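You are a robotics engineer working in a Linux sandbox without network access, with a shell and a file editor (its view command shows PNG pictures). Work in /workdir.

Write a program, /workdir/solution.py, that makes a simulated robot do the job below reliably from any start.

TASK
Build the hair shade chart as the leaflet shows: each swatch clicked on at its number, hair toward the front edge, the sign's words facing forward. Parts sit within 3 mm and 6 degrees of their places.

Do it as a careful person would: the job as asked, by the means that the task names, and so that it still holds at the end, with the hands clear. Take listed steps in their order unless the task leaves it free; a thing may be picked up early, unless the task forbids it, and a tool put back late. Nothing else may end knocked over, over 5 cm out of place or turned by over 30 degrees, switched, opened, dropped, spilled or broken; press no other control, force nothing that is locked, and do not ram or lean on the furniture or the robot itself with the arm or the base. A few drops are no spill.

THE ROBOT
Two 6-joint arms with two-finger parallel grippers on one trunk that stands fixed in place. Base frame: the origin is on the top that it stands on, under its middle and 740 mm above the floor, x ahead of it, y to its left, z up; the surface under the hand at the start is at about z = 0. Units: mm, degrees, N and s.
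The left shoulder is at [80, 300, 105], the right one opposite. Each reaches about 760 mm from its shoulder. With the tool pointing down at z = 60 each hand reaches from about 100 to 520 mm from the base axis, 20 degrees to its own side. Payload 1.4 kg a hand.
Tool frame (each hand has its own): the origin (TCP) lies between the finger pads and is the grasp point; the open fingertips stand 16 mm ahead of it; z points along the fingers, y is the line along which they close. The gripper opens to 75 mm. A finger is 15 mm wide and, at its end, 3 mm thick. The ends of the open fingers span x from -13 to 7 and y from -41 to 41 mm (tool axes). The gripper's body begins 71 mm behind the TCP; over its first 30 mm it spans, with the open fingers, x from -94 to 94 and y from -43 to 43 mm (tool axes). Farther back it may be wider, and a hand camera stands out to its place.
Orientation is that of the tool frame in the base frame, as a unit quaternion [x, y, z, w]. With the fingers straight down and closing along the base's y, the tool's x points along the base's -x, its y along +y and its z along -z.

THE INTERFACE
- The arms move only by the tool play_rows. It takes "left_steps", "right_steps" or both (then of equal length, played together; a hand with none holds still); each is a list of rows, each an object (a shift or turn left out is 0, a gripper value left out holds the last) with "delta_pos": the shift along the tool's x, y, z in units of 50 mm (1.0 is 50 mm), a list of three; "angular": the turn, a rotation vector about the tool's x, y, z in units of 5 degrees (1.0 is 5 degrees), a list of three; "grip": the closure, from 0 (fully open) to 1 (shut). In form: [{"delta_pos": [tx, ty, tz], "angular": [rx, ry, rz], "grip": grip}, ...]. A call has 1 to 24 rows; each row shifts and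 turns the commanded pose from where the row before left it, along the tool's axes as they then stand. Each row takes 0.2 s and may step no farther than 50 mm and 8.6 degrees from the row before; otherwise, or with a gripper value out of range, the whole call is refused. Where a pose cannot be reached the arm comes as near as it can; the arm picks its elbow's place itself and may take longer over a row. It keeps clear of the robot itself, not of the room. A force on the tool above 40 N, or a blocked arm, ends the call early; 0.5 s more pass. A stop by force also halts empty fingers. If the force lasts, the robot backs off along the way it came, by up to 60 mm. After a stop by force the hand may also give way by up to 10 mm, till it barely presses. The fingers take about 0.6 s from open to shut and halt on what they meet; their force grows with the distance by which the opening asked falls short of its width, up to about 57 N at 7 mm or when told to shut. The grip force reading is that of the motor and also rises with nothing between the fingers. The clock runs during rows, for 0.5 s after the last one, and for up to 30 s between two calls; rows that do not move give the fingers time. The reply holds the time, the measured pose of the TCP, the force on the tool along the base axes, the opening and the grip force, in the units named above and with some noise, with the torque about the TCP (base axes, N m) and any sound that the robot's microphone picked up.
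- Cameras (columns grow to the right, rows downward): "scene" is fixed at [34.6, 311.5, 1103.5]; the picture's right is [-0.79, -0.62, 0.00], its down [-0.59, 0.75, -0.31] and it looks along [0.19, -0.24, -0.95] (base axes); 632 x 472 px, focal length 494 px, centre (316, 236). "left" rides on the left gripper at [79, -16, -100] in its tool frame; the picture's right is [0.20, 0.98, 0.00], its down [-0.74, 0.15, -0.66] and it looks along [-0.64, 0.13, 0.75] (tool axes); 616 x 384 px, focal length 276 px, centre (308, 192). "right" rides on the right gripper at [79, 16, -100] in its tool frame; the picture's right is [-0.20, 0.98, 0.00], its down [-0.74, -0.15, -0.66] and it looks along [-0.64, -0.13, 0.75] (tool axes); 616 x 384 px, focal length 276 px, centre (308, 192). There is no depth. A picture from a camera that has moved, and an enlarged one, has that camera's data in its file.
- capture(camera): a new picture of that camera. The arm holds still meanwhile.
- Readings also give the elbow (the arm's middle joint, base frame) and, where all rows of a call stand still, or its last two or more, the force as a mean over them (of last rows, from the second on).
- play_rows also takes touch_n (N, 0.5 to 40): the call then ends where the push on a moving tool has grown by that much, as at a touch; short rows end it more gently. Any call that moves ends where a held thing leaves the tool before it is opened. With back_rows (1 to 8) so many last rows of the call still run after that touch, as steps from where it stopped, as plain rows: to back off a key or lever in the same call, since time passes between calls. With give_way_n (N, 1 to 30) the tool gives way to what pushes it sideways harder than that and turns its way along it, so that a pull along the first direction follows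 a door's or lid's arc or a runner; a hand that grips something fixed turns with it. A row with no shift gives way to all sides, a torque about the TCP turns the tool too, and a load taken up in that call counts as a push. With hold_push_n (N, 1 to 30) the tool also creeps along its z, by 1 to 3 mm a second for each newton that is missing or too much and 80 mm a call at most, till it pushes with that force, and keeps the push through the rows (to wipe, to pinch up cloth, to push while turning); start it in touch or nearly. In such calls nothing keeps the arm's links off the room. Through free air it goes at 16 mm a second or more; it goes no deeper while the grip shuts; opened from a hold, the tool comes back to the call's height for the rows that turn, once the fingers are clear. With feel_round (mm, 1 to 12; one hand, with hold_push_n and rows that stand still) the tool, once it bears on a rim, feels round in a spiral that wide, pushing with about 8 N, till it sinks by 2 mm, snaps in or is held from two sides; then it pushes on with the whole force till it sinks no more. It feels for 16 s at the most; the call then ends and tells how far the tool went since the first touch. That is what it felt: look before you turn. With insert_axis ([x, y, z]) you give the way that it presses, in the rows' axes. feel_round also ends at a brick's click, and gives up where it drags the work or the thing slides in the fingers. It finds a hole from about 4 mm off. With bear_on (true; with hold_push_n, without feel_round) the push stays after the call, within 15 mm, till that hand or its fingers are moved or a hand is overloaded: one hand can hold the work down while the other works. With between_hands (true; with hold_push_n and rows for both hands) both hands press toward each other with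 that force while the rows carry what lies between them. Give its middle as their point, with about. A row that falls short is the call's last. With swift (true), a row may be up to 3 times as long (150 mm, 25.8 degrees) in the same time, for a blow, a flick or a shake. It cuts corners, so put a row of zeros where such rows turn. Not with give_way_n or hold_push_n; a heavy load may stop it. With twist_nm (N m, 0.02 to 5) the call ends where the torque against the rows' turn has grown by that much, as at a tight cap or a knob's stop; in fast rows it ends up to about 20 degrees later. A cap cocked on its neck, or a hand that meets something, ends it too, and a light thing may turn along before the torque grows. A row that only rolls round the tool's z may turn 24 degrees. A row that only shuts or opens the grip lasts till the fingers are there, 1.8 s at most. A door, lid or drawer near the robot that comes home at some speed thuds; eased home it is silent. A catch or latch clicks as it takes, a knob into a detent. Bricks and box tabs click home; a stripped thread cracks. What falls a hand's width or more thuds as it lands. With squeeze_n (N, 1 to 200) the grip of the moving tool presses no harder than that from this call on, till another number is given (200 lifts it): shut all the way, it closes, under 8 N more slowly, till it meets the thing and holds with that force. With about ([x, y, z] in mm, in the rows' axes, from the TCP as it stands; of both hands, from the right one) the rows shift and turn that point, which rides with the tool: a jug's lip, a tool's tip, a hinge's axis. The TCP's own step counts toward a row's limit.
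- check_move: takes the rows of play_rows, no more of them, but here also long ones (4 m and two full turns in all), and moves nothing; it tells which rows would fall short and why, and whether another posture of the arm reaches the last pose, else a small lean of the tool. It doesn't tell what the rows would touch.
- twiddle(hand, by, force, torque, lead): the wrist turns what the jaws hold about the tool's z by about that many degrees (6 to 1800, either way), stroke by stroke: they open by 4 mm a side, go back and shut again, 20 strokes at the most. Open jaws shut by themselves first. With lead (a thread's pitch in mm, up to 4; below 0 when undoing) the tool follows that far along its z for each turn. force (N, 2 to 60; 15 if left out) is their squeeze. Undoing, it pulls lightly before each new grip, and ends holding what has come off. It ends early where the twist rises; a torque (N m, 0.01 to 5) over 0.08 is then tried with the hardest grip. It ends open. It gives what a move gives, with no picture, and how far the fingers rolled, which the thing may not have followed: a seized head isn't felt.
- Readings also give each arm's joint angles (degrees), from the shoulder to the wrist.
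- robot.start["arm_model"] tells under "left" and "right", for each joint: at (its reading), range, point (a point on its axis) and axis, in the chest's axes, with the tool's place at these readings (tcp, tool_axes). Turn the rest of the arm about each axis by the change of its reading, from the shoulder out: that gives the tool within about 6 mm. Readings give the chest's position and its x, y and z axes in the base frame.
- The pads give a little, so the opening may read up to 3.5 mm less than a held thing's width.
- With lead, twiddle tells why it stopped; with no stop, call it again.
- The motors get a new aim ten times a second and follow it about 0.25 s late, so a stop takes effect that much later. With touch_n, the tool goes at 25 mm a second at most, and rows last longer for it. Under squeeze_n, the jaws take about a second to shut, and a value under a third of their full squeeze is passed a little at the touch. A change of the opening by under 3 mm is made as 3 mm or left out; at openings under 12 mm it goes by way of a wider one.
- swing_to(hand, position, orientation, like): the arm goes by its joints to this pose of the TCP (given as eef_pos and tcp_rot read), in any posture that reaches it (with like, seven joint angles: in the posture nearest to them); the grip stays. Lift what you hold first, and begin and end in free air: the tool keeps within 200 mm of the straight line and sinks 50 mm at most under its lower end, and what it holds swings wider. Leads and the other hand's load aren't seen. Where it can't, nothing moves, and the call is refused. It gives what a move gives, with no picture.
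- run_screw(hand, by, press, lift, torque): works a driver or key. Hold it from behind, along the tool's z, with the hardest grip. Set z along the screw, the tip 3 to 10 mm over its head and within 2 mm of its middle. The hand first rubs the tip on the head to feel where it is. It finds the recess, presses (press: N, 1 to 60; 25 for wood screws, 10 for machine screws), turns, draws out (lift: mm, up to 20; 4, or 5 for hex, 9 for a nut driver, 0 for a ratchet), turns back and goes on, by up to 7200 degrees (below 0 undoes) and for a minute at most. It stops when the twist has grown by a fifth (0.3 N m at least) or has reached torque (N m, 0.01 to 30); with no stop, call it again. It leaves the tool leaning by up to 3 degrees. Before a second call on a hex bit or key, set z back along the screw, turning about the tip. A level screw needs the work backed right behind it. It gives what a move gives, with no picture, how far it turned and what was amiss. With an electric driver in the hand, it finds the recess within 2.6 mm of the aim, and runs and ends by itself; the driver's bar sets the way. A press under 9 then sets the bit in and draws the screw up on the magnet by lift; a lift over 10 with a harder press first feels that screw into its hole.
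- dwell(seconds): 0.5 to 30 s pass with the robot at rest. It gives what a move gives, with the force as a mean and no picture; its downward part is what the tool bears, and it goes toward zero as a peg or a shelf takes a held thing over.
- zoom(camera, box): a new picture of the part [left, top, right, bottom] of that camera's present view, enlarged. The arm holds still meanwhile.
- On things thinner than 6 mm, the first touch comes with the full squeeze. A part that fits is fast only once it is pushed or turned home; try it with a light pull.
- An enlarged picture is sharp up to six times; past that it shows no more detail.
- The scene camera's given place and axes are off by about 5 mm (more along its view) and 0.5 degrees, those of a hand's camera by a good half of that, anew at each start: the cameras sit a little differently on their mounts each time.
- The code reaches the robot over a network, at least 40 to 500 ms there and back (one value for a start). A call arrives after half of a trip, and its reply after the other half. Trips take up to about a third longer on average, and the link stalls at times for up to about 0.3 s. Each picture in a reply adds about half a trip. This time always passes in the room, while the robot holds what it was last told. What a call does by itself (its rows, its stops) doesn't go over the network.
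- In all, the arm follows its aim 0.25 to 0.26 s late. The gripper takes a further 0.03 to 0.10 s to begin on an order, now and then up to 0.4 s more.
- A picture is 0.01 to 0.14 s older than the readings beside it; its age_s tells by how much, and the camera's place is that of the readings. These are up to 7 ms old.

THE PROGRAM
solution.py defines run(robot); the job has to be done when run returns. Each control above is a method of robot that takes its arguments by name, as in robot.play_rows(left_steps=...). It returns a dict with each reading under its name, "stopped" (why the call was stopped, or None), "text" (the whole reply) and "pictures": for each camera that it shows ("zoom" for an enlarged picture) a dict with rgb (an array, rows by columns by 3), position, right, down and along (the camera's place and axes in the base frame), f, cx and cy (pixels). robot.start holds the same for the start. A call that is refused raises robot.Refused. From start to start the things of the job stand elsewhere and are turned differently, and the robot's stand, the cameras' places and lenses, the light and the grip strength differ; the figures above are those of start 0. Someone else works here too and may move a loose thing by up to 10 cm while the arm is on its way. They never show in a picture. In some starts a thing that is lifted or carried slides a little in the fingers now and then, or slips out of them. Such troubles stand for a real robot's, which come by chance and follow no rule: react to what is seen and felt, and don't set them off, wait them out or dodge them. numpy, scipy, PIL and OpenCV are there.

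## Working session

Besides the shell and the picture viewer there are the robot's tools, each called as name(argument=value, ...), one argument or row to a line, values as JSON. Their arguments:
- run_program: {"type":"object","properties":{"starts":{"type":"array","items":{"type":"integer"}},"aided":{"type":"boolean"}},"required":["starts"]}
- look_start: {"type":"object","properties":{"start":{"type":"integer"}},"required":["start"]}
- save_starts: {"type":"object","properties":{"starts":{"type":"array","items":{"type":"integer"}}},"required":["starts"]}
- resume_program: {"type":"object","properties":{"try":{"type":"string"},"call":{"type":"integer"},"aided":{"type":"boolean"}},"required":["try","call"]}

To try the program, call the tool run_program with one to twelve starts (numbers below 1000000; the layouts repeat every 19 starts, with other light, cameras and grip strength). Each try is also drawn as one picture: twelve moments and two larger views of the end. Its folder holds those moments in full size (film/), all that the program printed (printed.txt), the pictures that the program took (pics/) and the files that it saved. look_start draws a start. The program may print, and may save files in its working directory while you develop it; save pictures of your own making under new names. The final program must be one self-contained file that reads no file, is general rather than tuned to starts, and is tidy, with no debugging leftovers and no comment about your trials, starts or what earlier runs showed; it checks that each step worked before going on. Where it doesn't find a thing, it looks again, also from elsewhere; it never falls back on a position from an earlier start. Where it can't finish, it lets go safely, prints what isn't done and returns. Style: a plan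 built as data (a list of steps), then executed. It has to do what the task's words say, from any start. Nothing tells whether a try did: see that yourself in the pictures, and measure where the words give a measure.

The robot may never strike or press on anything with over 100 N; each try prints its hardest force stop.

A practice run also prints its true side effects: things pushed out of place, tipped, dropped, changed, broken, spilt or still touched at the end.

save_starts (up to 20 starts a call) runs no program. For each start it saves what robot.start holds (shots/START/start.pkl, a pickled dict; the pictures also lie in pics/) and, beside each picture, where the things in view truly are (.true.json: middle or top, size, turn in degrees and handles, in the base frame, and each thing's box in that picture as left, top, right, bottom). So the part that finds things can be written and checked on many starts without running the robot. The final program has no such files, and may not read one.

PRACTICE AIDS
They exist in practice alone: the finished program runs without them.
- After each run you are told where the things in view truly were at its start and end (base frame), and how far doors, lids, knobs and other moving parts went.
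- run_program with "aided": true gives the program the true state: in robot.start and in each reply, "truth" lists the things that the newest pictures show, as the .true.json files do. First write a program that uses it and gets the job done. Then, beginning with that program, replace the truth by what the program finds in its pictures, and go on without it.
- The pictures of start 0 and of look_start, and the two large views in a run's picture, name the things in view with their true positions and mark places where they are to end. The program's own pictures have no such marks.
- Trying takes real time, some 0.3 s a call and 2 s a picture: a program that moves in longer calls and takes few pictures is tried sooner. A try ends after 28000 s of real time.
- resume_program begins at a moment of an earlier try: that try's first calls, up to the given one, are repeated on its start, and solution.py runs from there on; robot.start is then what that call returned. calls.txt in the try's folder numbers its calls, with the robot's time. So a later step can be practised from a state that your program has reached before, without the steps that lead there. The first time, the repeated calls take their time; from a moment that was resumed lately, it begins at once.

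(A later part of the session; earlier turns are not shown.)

```bash
cd /workdir/runs; grep -v "find " 008_start3/out.txt | sed 's/sigma \[[^]]*\]//' | cut -c1-220 | sed -n 9,110p
```

```text
27 82 == CHECKPOINT natural strip real 152 cpu 35
27 82  move left 0.03 True [399.85 91.64 16. ] -1 grip [ 0. -0.13 -0.99] [32.1 0. 12.5]
29 87   look left [-0.15 -0.98 -1.29 0.4 -0.31 0.02]  0.77 795
29 87   lying natural strip [ 0.06 -0.17 -0.19 -0.15 0.14 0. ] [0.41 0.87 0. ]
31 93    settle [-0.2 -1.39 -0.67 0.16 0.07 0. ] [-0.01 0.25 -0.04 -0.34 -0.12 0.01] [0. 0. 0. 0. 0. 0.]
32 95    settle [ 0.45 0.3 0.47 0.02 -0.1 0.17] [ 0.16 -0.16 0.01 0.09 0.08 0.34] [-0. 0.18 -0.03 -0.24 -0.08 0.01]
33 95   look left [ 0.7 -1.03 -0.12 0.07 -0.01 -0.22]  0.8 630
33 95   at [-0.26 1.31 0.48 -0.04 -0.11 0.4 ]
34 98   width 15.5
35 99 == CHECKPOINT picked real 182 cpu 37
37 103   look left [ 0.8 0.77 -0.62 0.23 -0.21 0.06]  0.69 126
37 103   in hand natural strip [-0.16 0.16 0.2 0.38 -0.07 -0.35] [0.5 0.85 0. ]
37 103   miss [ 0.38 -2.79 22.97 -0.12 0.09 0.74]
38 106    settle [ 0.1 -1.5 5.53 0.54 0.35 0.05] [-0.19 -0.52 -0.41 0.31 -0.05 -0.07] [ 0.11 0.06 -0.02 -0.18 -0.03 0.25]
39 109    settle [-0.18 -0.37 1.09 0.12 -0.06 -0.18] [-0.01 -0.08 -0.1 0.11 0.11 -0.18] [-0.02 -0.31 -0.31 0.04 -0.06 0.2 ]
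40 112    settle [ 0.72 -0.01 0.28 0.13 -0.22 -0.02] [ 0.18 0.07 -0.19 0.09 0.27 0.16] [-0.03 -0.36 -0.38 0.12 0.02 0.07]
41 112   look left [0.37 0.5 0.39 0.3 0.02 0.08]  0.71 136
41 112   in hand natural strip [ 0. 0.01 0.07 0.05 -0.02 -0.01] [0.5 0.84 0. ]
41 112   miss [-0.08 0.69 20.77 -0.4 0.07 0.07]
42 115    settle [-0.23 -0.51 0.31 -0.19 0.01 -0.05] [-0.1 0.25 -0.47 0.4 -0.11 -0.17] [ 0.1 -0.31 -0.51 0.18 0.21 0.18]
43 117    settle [ 0.48 -0.14 -1.82 0.06 0.09 0.01] [ 0.05 0.04 0.32 -0.47 -0.05 0.07] [ 0.03 -0.14 -0.84 0.46 0.13 0.06]
44 120    settle [ 0.1 -0.42 -0.25 -0.1 0.26 0.03] [-0.12 0.08 -0.1 -0.01 -0.28 -0.09] [ 0.06 -0.11 -0.62 0.13 0.1 0.11]
45 120   look left [ 0.43 -0.03 0.28 0.06 -0.04 0.03]  0.7 129
45 120   in hand natural strip [ 0.02 0.02 -0.01 0.02 -0.02 0.01] [0.5 0.85 0. ]
45 120   miss [-0.01 0.06 16.74 0.29 0.06 -0.06]
46 122   down [ 0.3 -0.45 2.7 0.03 -0.19 0.03] [ 1. -0.6 -1.3]
47 126   press 4 [-0.94 -1.11 -1.93 -0.21 0.37 -0.08] [ 0.4 -0.5 0.3] [-0.01 0.09 0.02] 15.5
48 126   look left [-0.33 -0.58 0.67 0.18 0.23 0.12]  0.71 96
48 126   in hand natural strip [ 0.02 0.01 -0.05 -0. -0.31 0.02] [0.51 0.87 0. ]
48 126   seen [-0.3 -0.63 -1.58 -0.79 0.25 0. ]
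49 129   press 8 [-0.39 -0.71 -2.69 -0.3 0.24 -0.01] [-0.3 -0.9 6.8] [-0.04 0.08 0.03] 15.5
50 129   look left [-0.12 -0.64 1.15 0.2 0.26 0.04]  0.71 95
50 129   in hand natural strip [ 0. -0.02 -0.06 0.12 -0.54 -0.05] [0.51 0.86 0. ]
50 129   seen [-0.11 -0.88 -1.83 -0.9 0.3 -0.01]
51 133   press 14 [-0.39 -1.17 -2.93 -0.41 0.3 -0.02] [-0.4 1.6 10.9] [-0.19 -0.05 0.06] 15.5
52 133   look left [-0.05 -1.1 1.56 0.25 0.16 -0.09]  0.69 94
52 133   in hand natural strip [-0.03 -0.04 -0.18 0.12 -0.56 0.04] [0.48 0.86 0. ]
52 133   seen [ 0.21 -1.18 -1.99 -0.9 0.31 -0.18]
53 137   press 20 [-0.12 -1.01 -3.22 -0.49 0.23 -0.02] [ 0.5 -0.3 17.5] [-0.14 0.12 -0.01] 15.5
54 137   look left [-0.19 -1.09 2.28 0.25 0.28 -0.13]  0.72 93
54 137   in hand natural strip [-0.02 0. -0.1 0.13 -0.41 0.09] [0.48 0.85 0. ]
54 137   seen [ 0.1 -0.8 -2.02 -1.02 0.3 -0.16]
55 141   press 26 [-1.58 -0.11 -4.17 -0.36 0.62 -0.1 ] [ 0.3 -1.6 24.6] [ 0.03 0.15 -0.04] 15.5
56 141   look left [ 0.69 -2.67 3.68 0.42 0.33 -0.16]  0.71 93
56 141   in hand natural strip [-0.05 -0.01 -0.01 0.08 -0.53 0.05] [0.48 0.85 0. ]
56 141   seen [ 0.23 -0.94 -2.27 -0.97 0.48 -0.18]
57 145   press 32 [-0.91 -0.83 -7.43 -0.33 0.45 -0.27] [ 2.3 -2.9 29.9] [ 0.07 0.38 -0.01] 15.5
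58 145   look left [-1.12 3.1 -2.98 -0.02 -0.63 -0.69]  0.46 90
58 145   in hand natural strip [ 0.03 -0.03 -0.53 0.28 -0.31 -0.04] [0.48 0.85 0. ]
58 145   seen [ -6.37 1.1 -12.69 0.33 1.07 -0.82]
59 148   relaxed [-1.85 1.86 -3.54 -0.24 -0.11 -0.51] [-1.4 1.6 2.1]
62 152   look left [ 1.37 0.97 -0.2 0.1 -0.09 -0.02]  0.74 177
62 152   lying natural strip [ 1.29 -2.8 1.82 -0.4 0.89 0.52] [0.54 0.88 0. ]
62 152   RESULT natural strip [-0.55 -0.93 -1.72 -0.66 0.78 0.02]
62 152 == CHECKPOINT warm strip real 330 cpu 41
62 152  move left 0.09 True [315.86 92.95 16. ] -1 grip [ 0. -0.13 -0.99] [32.1 0. 12.5]
65 160   look left [-2.66 1.61 -0.11 -0.07 -0.41 -0.08]  0.76 427
65 160   lying warm strip [-0.11 0.14 -0.19 0.44 -0.36 -0.05] [0.51 0.86 0. ]
67 165    settle [-0.6 -2.12 -2.52 0.34 0.13 -0.3 ] [ 0.09 -0.04 0.65 -0.23 0.05 -0.15] [-0.02 -0.05 -0.69 0.13 -0.1 0.05]
68 168    settle [-0.49 -1.41 -1.43 0.11 0.14 0.07] [ 0.12 -0.19 0.66 -0.3 0.11 0.21] [ 0.04 -0.08 -0.23 -0.03 -0.06 -0.06]
69 168   look left [ 0.24 0.27 -0.56 -0.01 0.02 0.02]  0.73 365
69 168   at [-0.75 -1.64 -0.89 0.13 0.08 0.05]
70 170   width 15.5
71 171 == CHECKPOINT picked real 362 cpu 42
74 182   look left [ 0.36 3.57 -1.56 0.26 -0.12 0.21]  0.68 410
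74 182   in hand warm strip [ 0.11 0.24 -0.24 0.34 0.26 -0.09] [0.51 0.87 0. ]
74 182   miss [-4.32 1.11 23.68 0.29 0.07 0.35]
75 186    settle [ 0.73 -1.6 3.18 0.28 0.36 -0.03] [-0.17 -0.23 -0.47 0.26 -0.13 -0.16] [ 0.12 -0.22 0.23 -0.24 0.02 0.09]
76 188    settle [ 0.14 -0.24 1.65 -0.01 -0.14 0.22] [-0. 0.08 -0.48 0.49 0.1 0.21] [ 0. -0.38 -0.1 -0.06 -0.07 -0.02]
77 191    settle [ 0.17 -0.66 -0.18 0.05 -0.05 -0.11] [ 0. 0.13 -0.13 0. 0.07 -0.1 ] [ 0. -0.32 -0.44 0.28 -0. 0.12]
78 191   look left [-0.37 0.83 0.17 0.3 -0.05 0.16]  0.68 396
78 191   in hand warm strip [-0.01 0.05 0.19 0.23 0.01 -0.05] [0.53 0.88 0. ]
78 191   miss [-0.47 0.57 21.56 -0.08 0.18 0.15]
79 195    settle [ 0.18 0.31 -0.2 0. 0.07 0. ] [ 0.03 -0.06 0.12 -0.11 -0.05 0.04] [ 0.01 -0.24 -0.53 0.28 0.05 0.05]
80 195   look left [-0.3 0.39 0.11 0.19 0.07 0.26]  0.65 385
80 195   in hand warm strip [-0.01 0.02 0.12 0.12 0.02 -0.02] [0.53 0.88 0. ]
80 195   miss [ 0.45 0.18 16.61 -0.03 0.16 0.14]
81 197   down [-0.64 -0.28 4.2 -0.46 -0.1 0.16] [ 0.2 -0.1 -1.5]
82 200   press 4 [-1.32 0.09 -1.04 -0.05 0.6 -0.06] [ 0.8 0. -1.7] [-0.05 -0.01 0.01] 15.5
83 200   look left [ 0.21 -0.61 -0.54 -0.09 0.28 -0.04]  0.62 343
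83 200   in hand warm strip [ 0.25 0.11 -0.56 -0.14 -0.07 -0.06] [0.54 0.85 0. ]
83 200   seen [-0.36 -0.09 -1.05 -0.36 0.67 -0.25]
84 204   press 8 [-1.12 -1.14 -2.61 -0.45 0.43 -0.07] [-0.5 -0.9 6.5] [-0.01 -0.04 0.04] 15.5
85 204   look left [-0.11 -0.91 0.04 -0. 0.23 -0.11]  0.64 335
85 204   in hand warm strip [-0.11 -0.12 0.11 0.28 -0.47 -0.16] [0.54 0.84 0. ]
85 204   seen [-0.81 -1.09 -2.17 -0.92 0.66 -0.02]
86 208   press 14 [-0.8 -0.74 -3.56 -0.27 0.16 0.09] [ 0.1 -0.7 11.7] [-0.02 0.16 -0.03] 15.5
87 208   look left [ 0.26 -0.81 0.96 0.09 0.25 -0.1 ]  0.64 334
87 208   in hand warm strip [-0.01 -0.04 -0.19 0.34 -0.62 0.06] [0.54 0.83 0. ]
87 208   seen [-0.76 -1.05 -2.25 -0.96 0.41 -0.02]
88 212   press 20 [-1.85 -1.64 -3.04 -0.47 0.38 -0.18] [-0.9 -0.5 18.8] [-0.1 0.19 -0.04] 15.5
89 212   look left [-0.55 -1.73 1.52 0.19 0.32 0.06]  0.64 334
89 212   in hand warm strip [-0.05 0.03 0.06 0.27 -0.4 -0.03] [0.55 0.84 0. ]
89 212   seen [-0.74 -1.09 -2.32 -0.98 0.55 -0.04]
90 216   press 26 [-1.48 -0.21 -4.01 -0.41 0.62 0.03] [ 0.3 0. 23.3] [-0.06 0.25 0.03] 15.5
91 216   look left [ 0.5 -2.11 2.62 0.57 0.26 0.01]  0.63 334
91 216   in hand warm strip [ 0.24 0.13 -1.17 -0.02 -0.27 0.19] [0.51 0.82 0. ]
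91 216   seen [-0.51 -0.57 -1.62 -0.66 0.16 -0.15]
92 219   press 32 [-2.12 0.31 -6.09 -0.02 0.78 -0.19] [ 0.7 0.9 28.6] [-0.12 0.21 0. ] 15.5
93 219   look left [ 0.63 0.95 -0.59 -0.76 0.06 0.12]  0.27 344
93 219   look left [ 1.54 -3.21 6.67 1.05 0.67 -0.05]  0.62 335
93 219   in hand warm strip [-0.29 -0.13 0.84 0.34 -0.54 -0.2 ] [0.53 0.83 0. ]
```

```bash
cd /workdir; wc -l src/*.py dev/*.py; cat mk.sh; cat src/a_geom.py src/b_shapes.py
```

```text
   105 src/a_geom.py
    81 src/b_shapes.py
   257 src/c_view.py
   183 src/d_parts.py
   144 src/e_find.py
   271 src/f_arm.py
   143 src/g_plan.py
   134 src/h_eyes.py
   141 src/i_job.py
     9 dev/a.py
    19 dev/calib.py
    15 dev/e1.py
    33 dev/e2.py
    32 dev/e3.py
    15 dev/e4.py
     8 dev/ed.py
    44 dev/exp.py
    19 dev/f1.py
    47 dev/kin.py
    67 dev/lib.py
    18 dev/mkprints.py
    15 dev/p1.py
    26 dev/reach.py
    14 dev/t1.py
    27 dev/t10.py
    24 dev/t11.py
    25 dev/t12.py
    11 dev/t13.py
    14 dev/t2.py
    11 dev/t3.py
    15 dev/t4.py
    18 dev/t5.py
    14 dev/t6.py
    11 dev/t7.py
    22 dev/t8.py
    19 dev/t9.py
    29 dev/vu.py
    40 dev/wrap.py
     7 dev/x1.py
  2127 total
#!/bin/bash
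# dev build: mk.sh tail.py
cd /workdir; cat src/*.py dev/wrap.py dev/$1 > solution.py; python -m py_compile solution.py
import base64
import copy
import itertools
import zlib

import cv2
import numpy as np
from scipy.optimize import least_squares, linprog
from scipy.spatial.transform import Rotation

# ---------------------------------------------------------------- rigid motions (mm, degrees)


def rotv(v):
    """Rotation matrix of a rotation vector in radians."""
    v = np.asarray(v, float)
    a = np.sqrt(v @ v)
    if a < 1e-12:
        return np.eye(3)
    x, y, z = v / a
    K = np.array([[0, -z, y], [z, 0, -x], [-y, x, 0]])
    return np.eye(3) + np.sin(a) * K + (1 - np.cos(a)) * K @ K


def logr(R):
    return Rotation.from_matrix(R[:3, :3]).as_rotvec()


def Rx(deg):
    return rotv([np.radians(deg), 0, 0])


def Ry(deg):
    return rotv([0, np.radians(deg), 0])


def Rz(deg):
    return rotv([0, 0, np.radians(deg)])


def pose(R=None, p=(0, 0, 0)):
    T = np.eye(4)
    if R is not None:
        T[:3, :3] = R
    T[:3, 3] = p
    return T


def shift(x=0.0, y=0.0, z=0.0):
    return pose(None, (x, y, z))


def inv(T):
    return np.linalg.inv(T)


def app(T, P):
    """Points moved by a pose, or by each of a stack of poses."""
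    return np.asarray(P, float) @ np.swapaxes(T[..., :3, :3], -1, -2) + (T[:3, 3] if T.ndim == 2 else T[..., None, :3, 3])


def norm(v):
    return np.linalg.norm(v, axis=-1)


def unit(v):
    return v / np.maximum(np.linalg.norm(v, axis=-1, keepdims=True), 1e-9)


def wrap(deg):
    return (deg + 180) % 360 - 180


def yaw_of(T):
    return np.degrees(np.arctan2(T[1, 0] - T[0, 1], T[0, 0] + T[1, 1]))


def tilt_of(T):
    return np.degrees(np.arccos(np.clip(T[2, 2], -1, 1)))


def gap(A, B):
    """Distance and angle between two poses."""
    return norm(A[:3, 3] - B[:3, 3]), np.degrees(norm(logr(inv(A) @ B)))


def from_twist(x):
    """Pose of six numbers: a shift and a rotation vector in degrees."""
    return pose(rotv(np.radians(x[3:])), x[:3])


def to_twist(T):
    return np.r_[T[:3, 3], np.degrees(logr(T))]


def between(A, B, s):
    return pose(A[:3, :3] @ rotv(s * logr(inv(A) @ B)), A[:3, 3] + s * (B[:3, 3] - A[:3, 3]))


def grid(*axes):
    return np.stack(np.meshgrid(*axes, indexing="ij"), -1).reshape(-1, len(axes)).astype(float)


DOWN = np.diag([-1.0, 1.0, -1.0])


# ---------------------------------------------------------------- shapes of the parts
# A part's frame has x toward the chart's back, y to its left and z up from its underside.


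class Shape:
    """Boxes (x0, x1, y0, y1, z0, z1) and level circles (x, y, z, r), with points on their edges.

    Lines are (points, the way they face). Soft boxes hide and obstruct like the others but have no edges to look for.
    """

    def __init__(self, boxes, circles=(), soft=(), lines=(), step=3.0, bevel=0.6):
        self.boxes = np.array(list(boxes) + list(soft), float).reshape(-1, 3, 2)
        self.lo, self.hi = self.boxes[:, :, 0].min(0), self.boxes[:, :, 1].max(0)
        self.corners = grid(*np.c_[self.lo, self.hi])
        eye, rows = np.eye(3), []
        for box in self.boxes[:len(boxes)]:
            for a, i, j in itertools.product(range(3), range(2), range(2)):
                b, c = (a + 1) % 3, (a + 2) % 3
                lo, hi = box[a, 0] + 1.2, box[a, 1] - 1.2
                count = max(1, round(min((hi - lo) / step, 9 * np.sqrt(abs(hi - lo)) / step)))
                for s in lo + (hi - lo) * (np.arange(count) + 0.5) / count:
                    point = s * eye[a] + box[b, i] * eye[b] + box[c, j] * eye[c]
                    n1, n2 = (2 * i - 1) * eye[b], (2 * j - 1) * eye[c]
                    full = [self.holds(point + 0.2 * d, len(boxes)) for d in (n1 - n2, n2 - n1, n1 + n2)]
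                    if not any(full):
                        rows.append(np.r_[point - bevel * (n1 + n2), eye[a], n1, n2, bevel])
                    elif full[2] and full[0] != full[1]:
                        rows.append(np.r_[point, eye[a], -n1 if full[0] else n1, -n2 if full[1] else n2, 0])
        for x, y, z, r in circles:
            for a in np.linspace(0, 2 * np.pi, max(12, round(6 * r / step)), endpoint=False):
                c, s = np.cos(a), np.sin(a)
                rows.append(np.r_[x + r * c, y + r * s, z, -s, c, 0, eye[2], eye[2], 0])
        for points, facing in lines:
            points = np.array(points, float)
            way = np.r_[0, np.cumsum(norm(np.diff(points, axis=0)))]
            for s in np.arange(step / 2, way[-1], step):
                a, b = (np.array([np.interp(s + d, way, axis) for axis in points.T]) for d in (-0.3, 0.3))
                rows.append(np.r_[(a + b) / 2, unit(b - a), facing, facing, 0])
        self.edges = np.array(rows).reshape(-1, 13)

    def holds(self, point, count):
        boxes = self.boxes[:count]
        return bool(((point > boxes[:, :, 0]) & (point < boxes[:, :, 1])).all(1).any())

    def outline(self, eye):
        """Points and directions of the edges that face an eye, all in the shape's frame."""
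        P, D, N1, N2, r = np.split(self.edges, [3, 6, 9, 12], axis=1)
        ray = unit(eye - P)
        f1, f2 = (ray * N1).sum(1), (ray * N2).sum(1)
        mid, side = unit(N1 + N2), unit(np.cross(ray, D))
        side *= np.sign((side * mid).sum(1))[:, None]
        crease = np.minimum(f1, f2) > 0
        P = P + r * np.where(crease[:, None], mid, side)
        seen = np.where(crease, np.minimum(f1, f2) > 0.08, np.maximum(f1, f2) > 0)
        return P[seen], D[seen], (P + 0.9 * mid)[seen]

    def hides(self, eye, P, grow=0.0):
        """Which points lie behind or within the shape, seen from an eye."""
        d = eye - P
        d = 1 / np.where(np.abs(d) < 1e-9, 1e-9, d)[:, None]
        a = (self.boxes[:, :, 0] - grow - P[:, None]) * d
        b = (self.boxes[:, :, 1] + grow - P[:, None]) * d
        near, far = np.minimum(a, b).max(2), np.maximum(a, b).min(2)
        return ((near < far) & (far > 0) & (near < 1)).any(1)

    def distance(self, P):
        """Signed distance of points to the shape."""
        d = np.maximum(self.boxes[:, :, 0] - P[:, None], P[:, None] - self.boxes[:, :, 1])
        return (norm(np.maximum(d, 0)) + np.minimum(d.max(2), 0)).min(1)


def block(x, y, dx, dy, z0, z1):
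    return (x - dx / 2, x + dx / 2, y - dy / 2, y + dy / 2, z0, z1)


def frame_of(x, y, dx, dy, wall, z0, z1):
    """The four walls of a rectangular rim."""
    return ([block(x + s * (dx - wall) / 2, y, wall, dy, z0, z1) for s in (-1, 1)]
            + [block(x, y + s * (dy - wall) / 2, dx - 2 * wall, wall, z0, z1) for s in (-1, 1)])
```

```bash
cd /workdir; cat src/c_view.py src/d_parts.py
```

```text
# ---------------------------------------------------------------- pictures and edge fitting


def tones(rgb):
    """Lightness and two colour differences, on a log scale."""
    return np.log(rgb + 0.08) @ np.float32([[1 / 3, 1, 0], [1 / 3, -1, -1], [1 / 3, 0, 1]])


class View:
    """One picture with its camera's pose T and a mask of what the robot itself covers."""

    BINS = 8

    def __init__(self, pic):
        self.rgb = np.ascontiguousarray(pic["rgb"], np.uint8)
        self.f, self.c = float(pic["f"]), np.array([pic["cx"], pic["cy"]], float) - 0.5
        U, _, V = np.linalg.svd(np.c_[pic["right"], pic["down"], pic["along"]])
        self.T = pose(U @ V, pic["position"])
        self.size = np.array(self.rgb.shape[1::-1])
        self.covered = np.zeros(self.rgb.shape[:2], np.uint8)
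        self.soft = cv2.GaussianBlur(self.rgb.astype(np.float32), (0, 0), 0.7)
        bright = self.soft[::4, ::4].reshape(-1, 3)
        bright = bright[(bright.min(1) > 0.8 * bright.max(1)) & (bright.min(1) > 60) & (bright.max(1) < 250)]
        cast = np.median(bright / bright.mean(1, keepdims=True), 0) if len(bright) else np.ones(3)
        self.white = (cast * np.clip(np.percentile(self.soft[::4, ::4].min(2), 97), 180, 245)).astype(np.float32)
        self._edge_maps, self._likeness = None, {}

    def around(self, P, border=40):
        """The part of this view that shows some points."""
        uv = self.project(P)
        u0, v0 = np.clip(uv.min(0) - border, 0, self.size - 20).astype(int)
        u1, v1 = np.clip(uv.max(0) + border, (u0 + 20, v0 + 20), self.size).astype(int)
        part = copy.copy(self)
        part.rgb, part.soft, part.covered = (a[v0:v1, u0:u1].copy() for a in (self.rgb, self.soft, self.covered))
        part.c, part.size = self.c - (u0, v0), np.array([u1 - u0, v1 - v0])
        part._edge_maps, part._likeness = None, {}
        return part

    def project(self, P):
        Q = app(inv(self.T), P)
        return Q[..., :2] / np.maximum(Q[..., 2:], 1e-3) * self.f + self.c

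    def onto(self, uv, z):
        """Where pixels meet the level plane at height z."""
        uv = (np.asarray(uv, float) - self.c) / self.f
        d = np.concatenate([uv, np.ones_like(uv[..., :1])], -1) @ self.T[:3, :3].T
        return self.T[:3, 3] + d * (z - self.T[2, 3]) / d[..., 2:]

    def shows(self, uv, border=3):
        inside = ((uv > border) & (uv < self.size - 1 - border)).all(-1)
        ij = np.clip(np.rint(uv), 0, self.size - 1).astype(int)
        return inside & (self.covered[ij[..., 1], ij[..., 0]] == 0)

    def cover(self, P, grow=3):
        """Masks the convex hull of some points."""
        hull = cv2.convexHull(np.clip(self.project(P), -2e4, 2e4).astype(np.int32))
        cv2.fillConvexPoly(self.covered, hull, 1)
        cv2.polylines(self.covered, [hull], True, 1, max(1, int(2 * grow)))

    def colours(self, uv, image=None):
        image = self.soft if image is None else image
        flat = np.clip(uv, -1e4, 1e4).astype(np.float32).reshape(-1, 2)
        count = len(flat)
        flat = np.resize(flat, (count // 1000 + 1, 1000, 2))
        out = cv2.remap(image, flat, None, cv2.INTER_LINEAR, borderMode=cv2.BORDER_REPLICATE)
        return out.reshape((-1,) + image.shape[2:])[:count].reshape(uv.shape[:-1] + image.shape[2:])

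    def likeness(self, colour, scale):
        """How much each pixel looks like a colour, from 0 to 1. The scale is in pixels a millimetre."""
        if colour not in self._likeness:
            if colour == INK:
                grey = (self.soft / self.white).max(2)
                stroke, patch = (cv2.getStructuringElement(cv2.MORPH_ELLIPSE, (2 * int(r * scale) + 3,) * 2) for r in (1.8, 5.5))
                paper = cv2.morphologyEx(grey, cv2.MORPH_CLOSE, stroke)
                broad = cv2.morphologyEx(paper, cv2.MORPH_OPEN, patch) > 0.6
                like = np.minimum(1, 12 * cv2.GaussianBlur(np.maximum(paper - grey - 0.03, 0) * broad, (0, 0), 2.5 * scale))
            else:
                if "tones" not in self._likeness:
                    self._likeness["tones"] = tones(self.soft / self.white)
                light, a, b = tones(np.float32(colour))
                strength, hue = np.hypot(a, b), np.arctan2(b, a)
                spread = (0.9 if colour == GOLD else 0.3 + 0.15 * min(strength, 1), 0.06 + 0.36 * strength, 0.05 + 0.15 * strength)
                M = (Rx(np.degrees(hue)) / spread).astype(np.float32)
                miss = (self._likeness["tones"] - np.float32([light, a, b])) @ M
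                like = cv2.GaussianBlur(1 / (1 + np.einsum("ijk,ijk->ij", miss, miss) / 6) ** 3, (0, 0), 1.2 * scale)
            self._likeness[colour] = like
        return self._likeness[colour]

    def faces(self, T, points, normal):
        """How well (0 to 1) some points on a face of a part can be seen."""
        slant = unit(app(inv(T), self.T[:3, 3]) - points.mean(0)) @ normal
        return np.clip(4 * slant - 0.4, 0, 1) * self.shows(self.project(app(T, points))).mean()

    def reads(self, T, points, normal, darkness):
        """How well a face shows a print."""
        uv, weight = self.project(app(T, points)), self.faces(T, points, normal)
        seen = self.shows(uv)
        if weight < 0.2:
            return 0.0
        grey, darkness = self.colours(uv[seen]).mean(1), darkness[seen]
        return weight * (unit(grey.mean() - grey) @ unit(darkness - darkness.mean()) - 0.3)

    def contrast(self, T, points, normal, aside):
        """How well some points of a face stand out from those on both sides of them."""
        mid, left, right = (np.log(self.colours(self.project(app(T, points + s * np.array(aside)))) + 15) for s in (0, 1, -1))
        step = np.median(np.minimum(norm(mid - left), norm(mid - right)) - 0.5 * norm(left - right))
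        return self.faces(T, points, normal) * (np.clip(step / 0.5, 0, 1) - 0.3)

    def edge_maps(self):
        """For each direction, every pixel's distance to the nearest edge of that direction."""
        if self._edge_maps is None:
            image = 12 * np.sqrt(cv2.GaussianBlur(self.soft, (0, 0), 0.9) + 12)
            gx, gy = cv2.Sobel(image, cv2.CV_32F, 1, 0), cv2.Sobel(image, cv2.CV_32F, 0, 1)
            best = (gx ** 2 + gy ** 2).argmax(2)[..., None]
            gx, gy = (np.take_along_axis(g, best, 2)[..., 0] for g in (gx, gy))
            thin = cv2.Canny((8 * gx).astype(np.int16), (8 * gy).astype(np.int16), 90, 170, L2gradient=True) > 0
            angle = np.arctan2(gy, gx) / np.pi * self.BINS
            half = self.BINS / 2
            self._edge_maps = np.stack([
                cv2.distanceTransform((~(thin & (np.abs((angle - k + half) % self.BINS - half) < 1.1))).astype(np.uint8),
                                      cv2.DIST_L2, 3) for k in range(self.BINS)])
        return self._edge_maps

    def edge_gaps(self, uv, normal):
        """How far each pixel is from an edge that runs across its normal."""
        bins = np.rint(np.arctan2(normal[..., 1], normal[..., 0]) / np.pi * self.BINS).astype(int) % self.BINS
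        ij = np.clip(np.rint(uv), 0, self.size - 1).astype(int)
        return self.edge_maps()[bins, ij[..., 1], ij[..., 0]]

    def outline(self, parts, blockers=()):
        """Edge points and directions of (shape, pose) pairs that nothing hides."""
        eye, found = self.T[:3, 3], []
        for shape, T in parts:
            P, D, Q = shape.outline(app(inv(T), eye))
            found.append(np.c_[app(T, P), D @ T[:3, :3].T, app(T, Q)])
        E = np.vstack(found)
        E = E[(np.abs(self.project(E[:, :3]) - self.size / 2) < self.size / 2 + 60).all(1)]
        for group, grow in ((parts, 0.0), (blockers, 1.5)):
            for shape, T in group:
                E = E[~shape.hides(app(inv(T), eye), app(inv(T), E[:, 6:]), grow)]
        return E[:, :3], E[:, 3:6]

    def normals(self, P, D):
        uv = self.project(P)
        along = unit(self.project(P + 0.1 * D) - uv)
        return uv, along[..., ::-1] * [-1, 1]

    def crossings(self, uv, normal, reach):
        """Offsets and strengths (0 to 1) of the edges met along each point's normal."""
        steps = np.arange(-reach - 2, reach + 3.0)
        along = normal[:, ::-1] * [1, -1]
        at = (uv[:, None, None] + steps[:, None, None] * normal[:, None, None]
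              + np.array([-1.5, 0, 1.5])[:, None] * along[:, None, None])
        profile = self.colours(at).mean(2)
        slope = norm(profile[:, 2:] - profile[:, :-2])
        a, b, c = slope[:, :-2], slope[:, 1:-1], slope[:, 2:]
        peak = (b > a) & (b >= c)
        offset = steps[2:-2] + np.where(peak, 0.5 * (a - c) / np.minimum(a - 2 * b + c, -1e-6), 0)
        level = b ** 2 / (profile[:, 2:-2].mean(2) + 12)
        return offset, peak * (level > 0.25) * level / (level + 1.5)


class Fit:
    """How far some parts must be moved (a world motion) to lie on the edges of the pictures."""

    def __init__(self, move, twist, score, count, cov):
        self.move, self.twist, self.score, self.count, self.cov = move, twist, score, count, cov


def refine(views, outlines, frame, sigma, twist, widths=(4.0, 2.5, 1.5, 1.0, 0.8)):
    """Draws outlines onto edges. The twist is taken in the frame and held near zero by sigma."""
    prior, back = np.diag(1 / np.maximum(sigma, 1e-3) ** 2), inv(frame)
    twist, H, hits, count = np.array(twist, float), prior, 0.0, 0
    for width in widths:
        move, rows = frame @ from_twist(twist) @ back, []
        centre = app(move, frame[:3, 3])
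        for view, (P, D) in zip(views, outlines):
            P = app(move, P)
            uv, normal = view.normals(P, D @ move[:3, :3].T)
            ok = view.shows(uv)
            if ok.sum() < 4:
                continue
            P, uv, normal = P[ok], uv[ok], normal[ok]
            Q = app(inv(view.T), P)
            pull = np.c_[normal, -(normal * Q[:, :2]).sum(1) / Q[:, 2]] * view.f / Q[:, 2:] @ view.T[:3, :3].T
            J = np.c_[pull @ frame[:3, :3], np.radians(np.cross(P - centre, pull) @ frame[:3, :3])]
            rows.append((J, *view.crossings(uv, normal, int(2.5 * width + 1))))
        if not rows:
            return Fit(np.eye(4), np.zeros(6), 0.0, 0, np.linalg.inv(prior))
        J, offset, strength = (np.concatenate(column) for column in zip(*rows))
        step, index = np.zeros(6), np.arange(len(J))
        for _ in range(4):
            miss = offset - (J @ step)[:, None]
            weight = strength * np.exp(-0.5 * (miss / width) ** 2)
            pick = weight.argmax(1)
            w = weight[index, pick] / (1.5 * width) ** 2
            H = J.T @ (J * w[:, None]) + prior
            step = np.linalg.solve(H, J.T @ (w * offset[index, pick]) - prior @ twist)
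        twist += step
        hits, count = weight[index, pick].sum(), len(J)
    return Fit(frame @ from_twist(twist) @ back, twist, hits / max(count, 1), count, np.linalg.inv(H))


def fit(views, parts, frame, sigma, blockers=(), tries=1500, keep=6):
    """Searches the motions that sigma allows for the one that best lays the parts on the edges."""
    sigma, back = np.array(sigma, float), inv(frame)
    outlines = [view.outline(parts, blockers) for view in views]
    rng = np.random.default_rng(0)
    probes = []
    for view, (P, D) in zip(views, outlines):
        uv, normal = view.normals(P, D)
        some = rng.permutation(np.flatnonzero(view.shows(uv)))[:160]
        probes.append((view, app(back, P[some]), normal[some]))

    def rate(twists, width):
        turns = Rotation.from_rotvec(twists[:, 3:], degrees=True).as_matrix()
        total = np.zeros(len(twists))
        for view, P, normal in probes:
            uv = view.project(app(frame, P @ turns.transpose(0, 2, 1) + twists[:, None, :3]))
            total += np.where(view.shows(uv), np.maximum(0, 1 - view.edge_gaps(uv, normal) / width), 0.2).sum(1)
        return total

    seeds = [np.zeros(6)]
    if tries:
        twists = rng.normal(size=(tries, 6)) * sigma
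        twists = twists[np.argsort(-rate(twists, 10))[:3 * keep]]
        for spread, width in ((0.4, 8), (0.25, 6), (0.15, 4)):
            brood = twists[:, None] + spread * sigma * rng.normal(size=(len(twists), 30, 6))
            brood[:, 0] = twists
            marks = rate(brood.reshape(-1, 6), width).reshape(len(twists), -1)
            twists = brood[np.arange(len(twists)), marks.argmax(1)][np.argsort(-marks.max(1))]
        seeds += list(twists[:keep])
    fits = [refine(views, outlines, frame, sigma, seed) for seed in seeds]
    most = max(f.count for f in fits)
    best = max(fits, key=lambda f: (f.score * f.count + 0.25 * (most - f.count)) / max(most, 1)
               - 0.002 * ((f.twist / np.maximum(sigma, 1e-3)) ** 2).sum())
    moved = [(shape, best.move @ T) for shape, T in parts]
    outlines = [(app(inv(best.move), P), D @ best.move[:3, :3])
                for P, D in (view.outline(moved, blockers) for view in views)]
    return refine(views, outlines, frame, sigma, best.twist, (2.0, 1.2, 0.8, 0.8))


def stitch(whole, tiles, scale):
    """Joins enlarged pictures of one camera into a single large one."""
    height, width = (int(n * scale) for n in whole["rgb"].shape[:2])
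    out = dict(whole, rgb=cv2.resize(np.asarray(whole["rgb"], np.uint8), (width, height), interpolation=cv2.INTER_CUBIC),
               f=whole["f"] * scale, cx=whole["cx"] * scale, cy=whole["cy"] * scale)
    for pic in tiles:
        k = out["f"] / pic["f"]
        M = np.array([[k, 0, out["cx"] - 0.5 - k * (pic["cx"] - 0.5)], [0, k, out["cy"] - 0.5 - k * (pic["cy"] - 0.5)]])
        rgb = np.asarray(pic["rgb"], np.uint8)
        part = cv2.warpAffine(np.ones(rgb.shape[:2], np.uint8), M, (width, height), flags=cv2.INTER_NEAREST) > 0
        sharp = cv2.warpAffine(rgb, M, (width, height), borderMode=cv2.BORDER_REPLICATE)[part]
        out["rgb"][part] = np.clip(sharp * out["rgb"][part].mean(0) / sharp.mean(0), 0, 255)
    return out



# ---------------------------------------------------------------- the things of the job


def ink(text):
    """Unpacks the darkness (0 to 3) of a print, row by row."""
    return np.frombuffer(zlib.decompress(base64.b64decode(text)), np.uint8).astype(float)


NUMBER_INK = ink(
    "eNrNWO2S4yAMQ+b93/kC/pIN+XE7t712ZrdJXMBYlmwyxo8+APja7yAyJZ7L+sCu55T40SQDcsQz4JnJLaMaxtWwroohHRlvI/A2Ajqf+/hsam9t"
    "ecX7mNvLbeAN6vUOxTbhJXDjsx9CioCyHZ5ArZDM3BPBsbEF4+EIgqNg//ZNjt7fdgdGmQ1rGloDPtX2b7pb+8eia2x45tSNVXfZS91gBSGA+jgi"
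    "LygRODu9EppJWRlR0J1LMuoJQ9m5ZzsRLHmwL5AZMAtT2u3FgFytGjKr9JmQi56Oz3V6tW4idfY+wikgviDfw6i/hdZzOBGFg4kURsW2BE5DtAZQ"
    "6tvfya9tmM3gI+QwrGVtZmWw4bP9MSc1yZLn4HB/edw7oxCMoupjeYXgCsD6n4ZxUKuP0AFuoDVsPYyQPoNZFIKcOw2kolHmiGo0FUZKnxu8FK2p"
    "e40q0if4GqguhEYjPVOo6vycmexc7rhklNInxAJOhqCHqCFrUfKGqpeHHb1HcdlGUlCsm0AYBgGFusHkX+faf2RdLZZ5syVjynmjGhM6HzJUy5JV"
    "BLkVsqgOC5A55exeUEoGG6aQeFEFaoUsa5b4CG9Q0l3zyh+Gi55Jlxp1TelPat9FB0ujJ1uYIojc4oaSyZHtg/pmEAZlRAHnQolCHLNciK5skfFi"
    "MOmjIsXShzJtlb4K1KebCYaGLlCEGnzu4SAio1yLiQRdACom4A6baGCPIr7ElfWspEM5oBGeRQxuz03j0DrDEIpQCU5Yko/ZKIVsj1vR+H3pE0ka"
    "gQ9LsUWkdMGZMzX4xRBfVsFLx9GQtkAldUY3iFwMNpXXGYzea6OvoVkSvaiUbkmx0hNHrGZrY5QUbYrzOzgBtEh9/5BuobU+mk7KGeG21uVLGUXl"
    "R7hKJFR8LGotYXv9cfZ2lWntwFSGtDXOQ5z5PAW9f1R1pREi49DgqkDZo57B/gdQnfLaZI1OjZnU+0xUUhTwzG0Gc5Px47JU8TPmZP9SWkN600Cd"
    "yLBXDaeBT7e0OPBisBxUpdbjVklea86p3wHyBIGfU+oP+4sNdg==").reshape(12, -1)
SIGN_INK = ink(
    "eNq1UwGOwzAIw+b/f74Yk1u6rGt3uqFKSRNsDIGIUwMRl8bV6RUC4PAZdoI5Dc4Dgi8CM3EgHuGvibmKxE6s6zpcuHiDeOAY76Toeifm55XYpCCQ"
    "iof+C/2vYrB4Yu6CBQpXEJkMPIseJVbu9bH0Z8KMVSZ6ndfhDAVi1RZGYFet4FWz9h2K/TozmB6XpuqMCjQWvXz5pNx2YnRz0I4lONpdx1rD9F3Q"
    "kbw9K7K/Ay9gASLObHWuhBKkEVRSmY9+qINynluh1yID/bxOhTYrFrGHZzmtgcou7dHwJNlxvAKPURG+m6L6ASsm4GznDQ79etWpedf1I8OdMfmL"
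    "8YvEX6nEPqE3EBsD8A8yfjvqB21vA0w=")

# The leaflet's chart, back row first: the strip's place, its rail's colour and, from the left, each shade's
# number, dot colour and hair colour. Colours are shares of white.
CHART = {
    "natural": (64, (.60, .47, .43), [
        ("1.0", (.24, .23, .24), (.10, .09, .09)), ("4.0", (.39, .30, .27), (.19, .13, .10)),
        ("7.0", (.88, .73, .51), (.61, .46, .30)), ("10.0", (1.0, .98, .92), (.82, .77, .66))]),
    "warm": (-20, (1.0, .66, .43), [
        ("5.6", (.76, .29, .28), (.37, .08, .07)), ("6.4", (.98, .52, .32), (.70, .30, .16)),
        ("8.3", (1.0, .85, .41), (.70, .49, .19)), ("9.5", (1.0, .78, .85), (.80, .48, .56))]),
    "fashion": (-104, (.58, .43, .80), [
        ("V2", (.48, .31, .79), (.21, .10, .38)), ("B1", (.30, .40, .91), (.16, .24, .58)),
        ("T3", (.31, .78, .80), (.11, .44, .45)), ("S1", (.82, .84, .88), (.42, .43, .46))]),
}
COLUMNS = (78, 26, -26, -78)
WHITE, INK, GOLD, GREEN, WOOD = (.95, .95, .95), "ink", (.62, .52, .25), (.34, .45, .37), (.80, .70, .52)
SLATE, SOOT, PURPLE = (.40, .40, .41), (.30, .27, .27), (.22, .14, .38)
UP, FRONT = (0, 0, 1), (-1, 0, 0)
BASE_TOP, PLATE, PEG_X, SOCKET_X, SOCKET_Y, SLOT_FOOT = 16, 4.2, 13, 127.8, 100, 16
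PINS = [(row[0] - 4, y) for row in CHART.values() for y in (-109, 109)]


def facing(points, normal):
    return np.c_[points, np.tile(normal, (len(points), 1))]


def coat(box, inset=2.5, step=9):
    """Points with their normals on all faces of a box."""
    box, faces = np.reshape(box, (3, 2)), []
    spans = [np.linspace(lo + inset, hi - inset, max(2, round((hi - lo) / step))) for lo, hi in box]
    for a, side in itertools.product(range(3), range(2)):
        faces.append(facing(grid(*spans[:a], [box[a, side]], *spans[a + 1:]), (2 * side - 1) * np.eye(3)[a]))
    return np.vstack(faces)


class Thing:
    """Something on the table, with its pose T once it has been found.

    paint: (colour, points with normals). stances: the ways it can rest, the proper one first.
    pinches: (point, closing axis, width). seat: its place on the base. depth: how far it sinks into its fit there.
    """

    stances = rests = [np.eye(3)]
    pinches, seat, depth, swivel, usual, proof = (), None, 0, 180, 1, 1.1

    def __init__(self, name):
        self.name, self.T, self.seated = name, None, False

    def marks(self, view, T):
        """How well the fine detail agrees with a pose: above 0 for, below 0 against."""
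        return 0.0

    def twins(self):
        """The motions that leave its outer form as it is."""
        return [np.eye(4)]


class Base(Thing):
    swivel = 40
    shape = Shape([block(0, 0, 296, 260, 0, 14), block(0, 0, 292, 256, 14, BASE_TOP)]
                  + [wall for s in (-1, 1) for wall in frame_of(SOCKET_X, s * SOCKET_Y, 26.6, 26.6, 3.9, BASE_TOP, 28)],
                  [(x, y, z, r) for x, y in PINS for z, r in ((29, 2.6), (27.3, 4), (BASE_TOP, 4))],
                  [block(x, y, 6, 6, BASE_TOP, 28.8) for x, y in PINS], bevel=0.2)
    paint = [(SLATE, facing(grid(np.linspace(-141, 141, 8), np.linspace(-123, 123, 8), [BASE_TOP]), UP))]


class Tray(Thing):
    swivel, proof = 40, 0.85
    shape = Shape([block(0, 0, 318, 266, 0, 6)], bevel=0.3,
                  lines=[(grid([-153.6, 153.6], [-127.6, 127.6], [6])[[0, 1, 3, 2, 0]], UP)])
    paint = [(colour, facing(np.r_[grid([-x, x], np.linspace(-y, y, 7), [6]), grid(np.linspace(-x, x, 9), [-y, y], [6])], UP))
             for colour, x, y in ((GREEN, 148, 123), (WOOD, 156.3, 130.3))]


class Leaflet(Thing):
    """Its frame lies in the leaning sheet, at the middle of the lower edge."""

    swivel, stances, proof = 20, [Ry(-60)], 0.85
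    shape = Shape([(0, 300, -210, 210, -1, 0)], soft=[(0, 300, -205, 205, -9, -1)], bevel=0.1,
                  lines=[(grid([x], [-201, 201], [0]), UP) for x in (94, 182, 269)])
    paint = [(SOOT, facing(grid([25, 45, 65], [10, 40, -110, -140], [0]), UP)),
             (SLATE, facing(grid([125, 215], [151, 50, -50, -151], [0]), UP)),
             (WHITE, facing(grid([15, 50, 85, 110, 140, 195, 230], [-192, 92, 110, 192], [0]), UP))]


class Strip(Thing):
    depth = 13
    shape = Shape([block(0, 0, 80, 240, 0, PLATE), (24.2, 40, -120, 120, PLATE, 20)]
                  + [block(PEG_X, y, 10, 10, PLATE, 11.2) for y in COLUMNS],
                  [(-4, y, PLATE, 4.5) for y in (-109, 109)] + [(-19, y, PLATE + 0.1, 9) for y in COLUMNS], bevel=0.75)
    pinches = [((32.1, y, 12.5), 0, 15.8) for y in (0, -52, 52)]
    middle = np.array([14, 0, 6])

    def __init__(self, row):
        super().__init__(row + " strip")
        x, rail, shades = CHART[row]
        self.seat = shift(x, 0, BASE_TOP)
        self.paint = ([(rail, facing(grid([29, 36], [-113, -52, 0, 52, 113], [20]), UP)),
                       (WHITE, facing(grid([-34, -10], [-97, -52, 0, 52, 97], [PLATE]), UP))]
                      + [(dot, facing(grid([-23, -15], [y - 4, y + 4], [PLATE]), UP)) for y, (_, dot, _) in zip(COLUMNS, shades)])


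class Swatch(Thing):
    depth, proof = 7, 1.45
    stances = [np.eye(3), Rx(90), Rx(-90), Rx(180), Ry(90)]
    shape = Shape([block(0, 0, 19, 22, 0, 17)], soft=[(-50, -17, -11, 11, 0, 14), (-17, -9, -8, 8, 0, 12)], step=1.5, bevel=0.7)
    pinches = [((x, 0, 9.5), 1, 22) for x in (-1, -4)]
    middle = np.array([-12, 0, 8])

    def __init__(self, row, column):
        x, _, shades = CHART[row]
        number, _, hair = shades[column]
        super().__init__("swatch " + number)
        self.seat = shift(x + PEG_X, COLUMNS[column], BASE_TOP + PLATE)
        self.number = NUMBER_INK[4 * list(CHART).index(row) + column]
        self.paint = [(hair, coat((-44, -15, -8, 8, 2, 12))), (INK, facing(grid([0], [-3, 0, 3], [17]), UP)),
                      (WHITE, coat(self.shape.boxes[0], 2))]

    def marks(self, view, T):
        return view.reads(T, grid(np.linspace(6, -6, 17), np.linspace(9, -9, 25), [17]), UP, self.number)


class Post(Thing):
    """Its slot opens toward its own -y."""

    depth = 12
    stances, usual = [np.eye(3), Ry(90)], 2
    rests = [np.eye(3)] + [Ry(90) @ Rz(turn) for turn in (0, 90, 180, 270)]
    shape = Shape([block(0, 0, 18, 18, 0, SLOT_FOOT), (-9, 9, -3, 9, SLOT_FOOT, 70),
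                   (-9, -2.7, -9, -3, SLOT_FOOT, 70), (2.7, 9, -9, -3, SLOT_FOOT, 70)], step=1.8, bevel=0.7)
    paint = [(GOLD, coat(block(0, 0, 18, 18, 0, 70)))]
    pinches = [((0, 0, z), axis, 18) for z in (54, 40, 16) for axis in (0, 1)]
    middle = np.array([0, 0, 35])

    def twins(self):
        return [shift(z=35) @ pose(Rx(flip) @ Rz(turn)) @ shift(z=-35) for flip in (0, 180) for turn in (0, 90, 180, 270)]

    def marks(self, view, T):
        side = view.contrast(T, grid([0], [-9], np.linspace(22, 64, 8)), (0, -1, 0), (5.8, 0, 0))
        foot = view.contrast(T, grid([0], [-9], [4, 7, 10]), (0, -1, 0), (5.8, 0, 0))
        end = view.contrast(T, grid([-1, 1], [-7, -5], [70]), UP, (5.8, 0, 0))
        return 0.5 * side + 0.5 * end - 0.5 * max(foot, 0)


class Sign(Thing):
    depth = 54
    seat = shift(SOCKET_X, 0, BASE_TOP + SLOT_FOOT)
    stances = [np.eye(3), Ry(90), Ry(-90)]
    shape = Shape([block(0, 0, 4, 192, 0, 62)], lines=[([(-2, -95, 9), (-2, 95, 9)], FRONT)], bevel=0.3)
    paint = [(PURPLE, facing(grid([-2], [-90, -50, -25, 0, 25, 50, 90], [5]), FRONT)),
             (INK, facing(grid([-2], np.linspace(-75, 75, 11), [33]), FRONT)),
             (WHITE, np.vstack([facing(grid([2 * s], np.linspace(-90, 90, 7), [18, 57]), (s, 0, 0)) for s in (-1, 1)]))]
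    pinches = [((0, y, 50), 0, 4) for y in (0, -25, 25, -45, 45, -62, 62)]
    middle = np.array([0, 0, 31])

    def marks(self, view, T):
        return view.reads(T, grid([-2], np.linspace(52, 18, 18), np.linspace(88, -88, 89))[:, [0, 2, 1]], FRONT, SIGN_INK)
```

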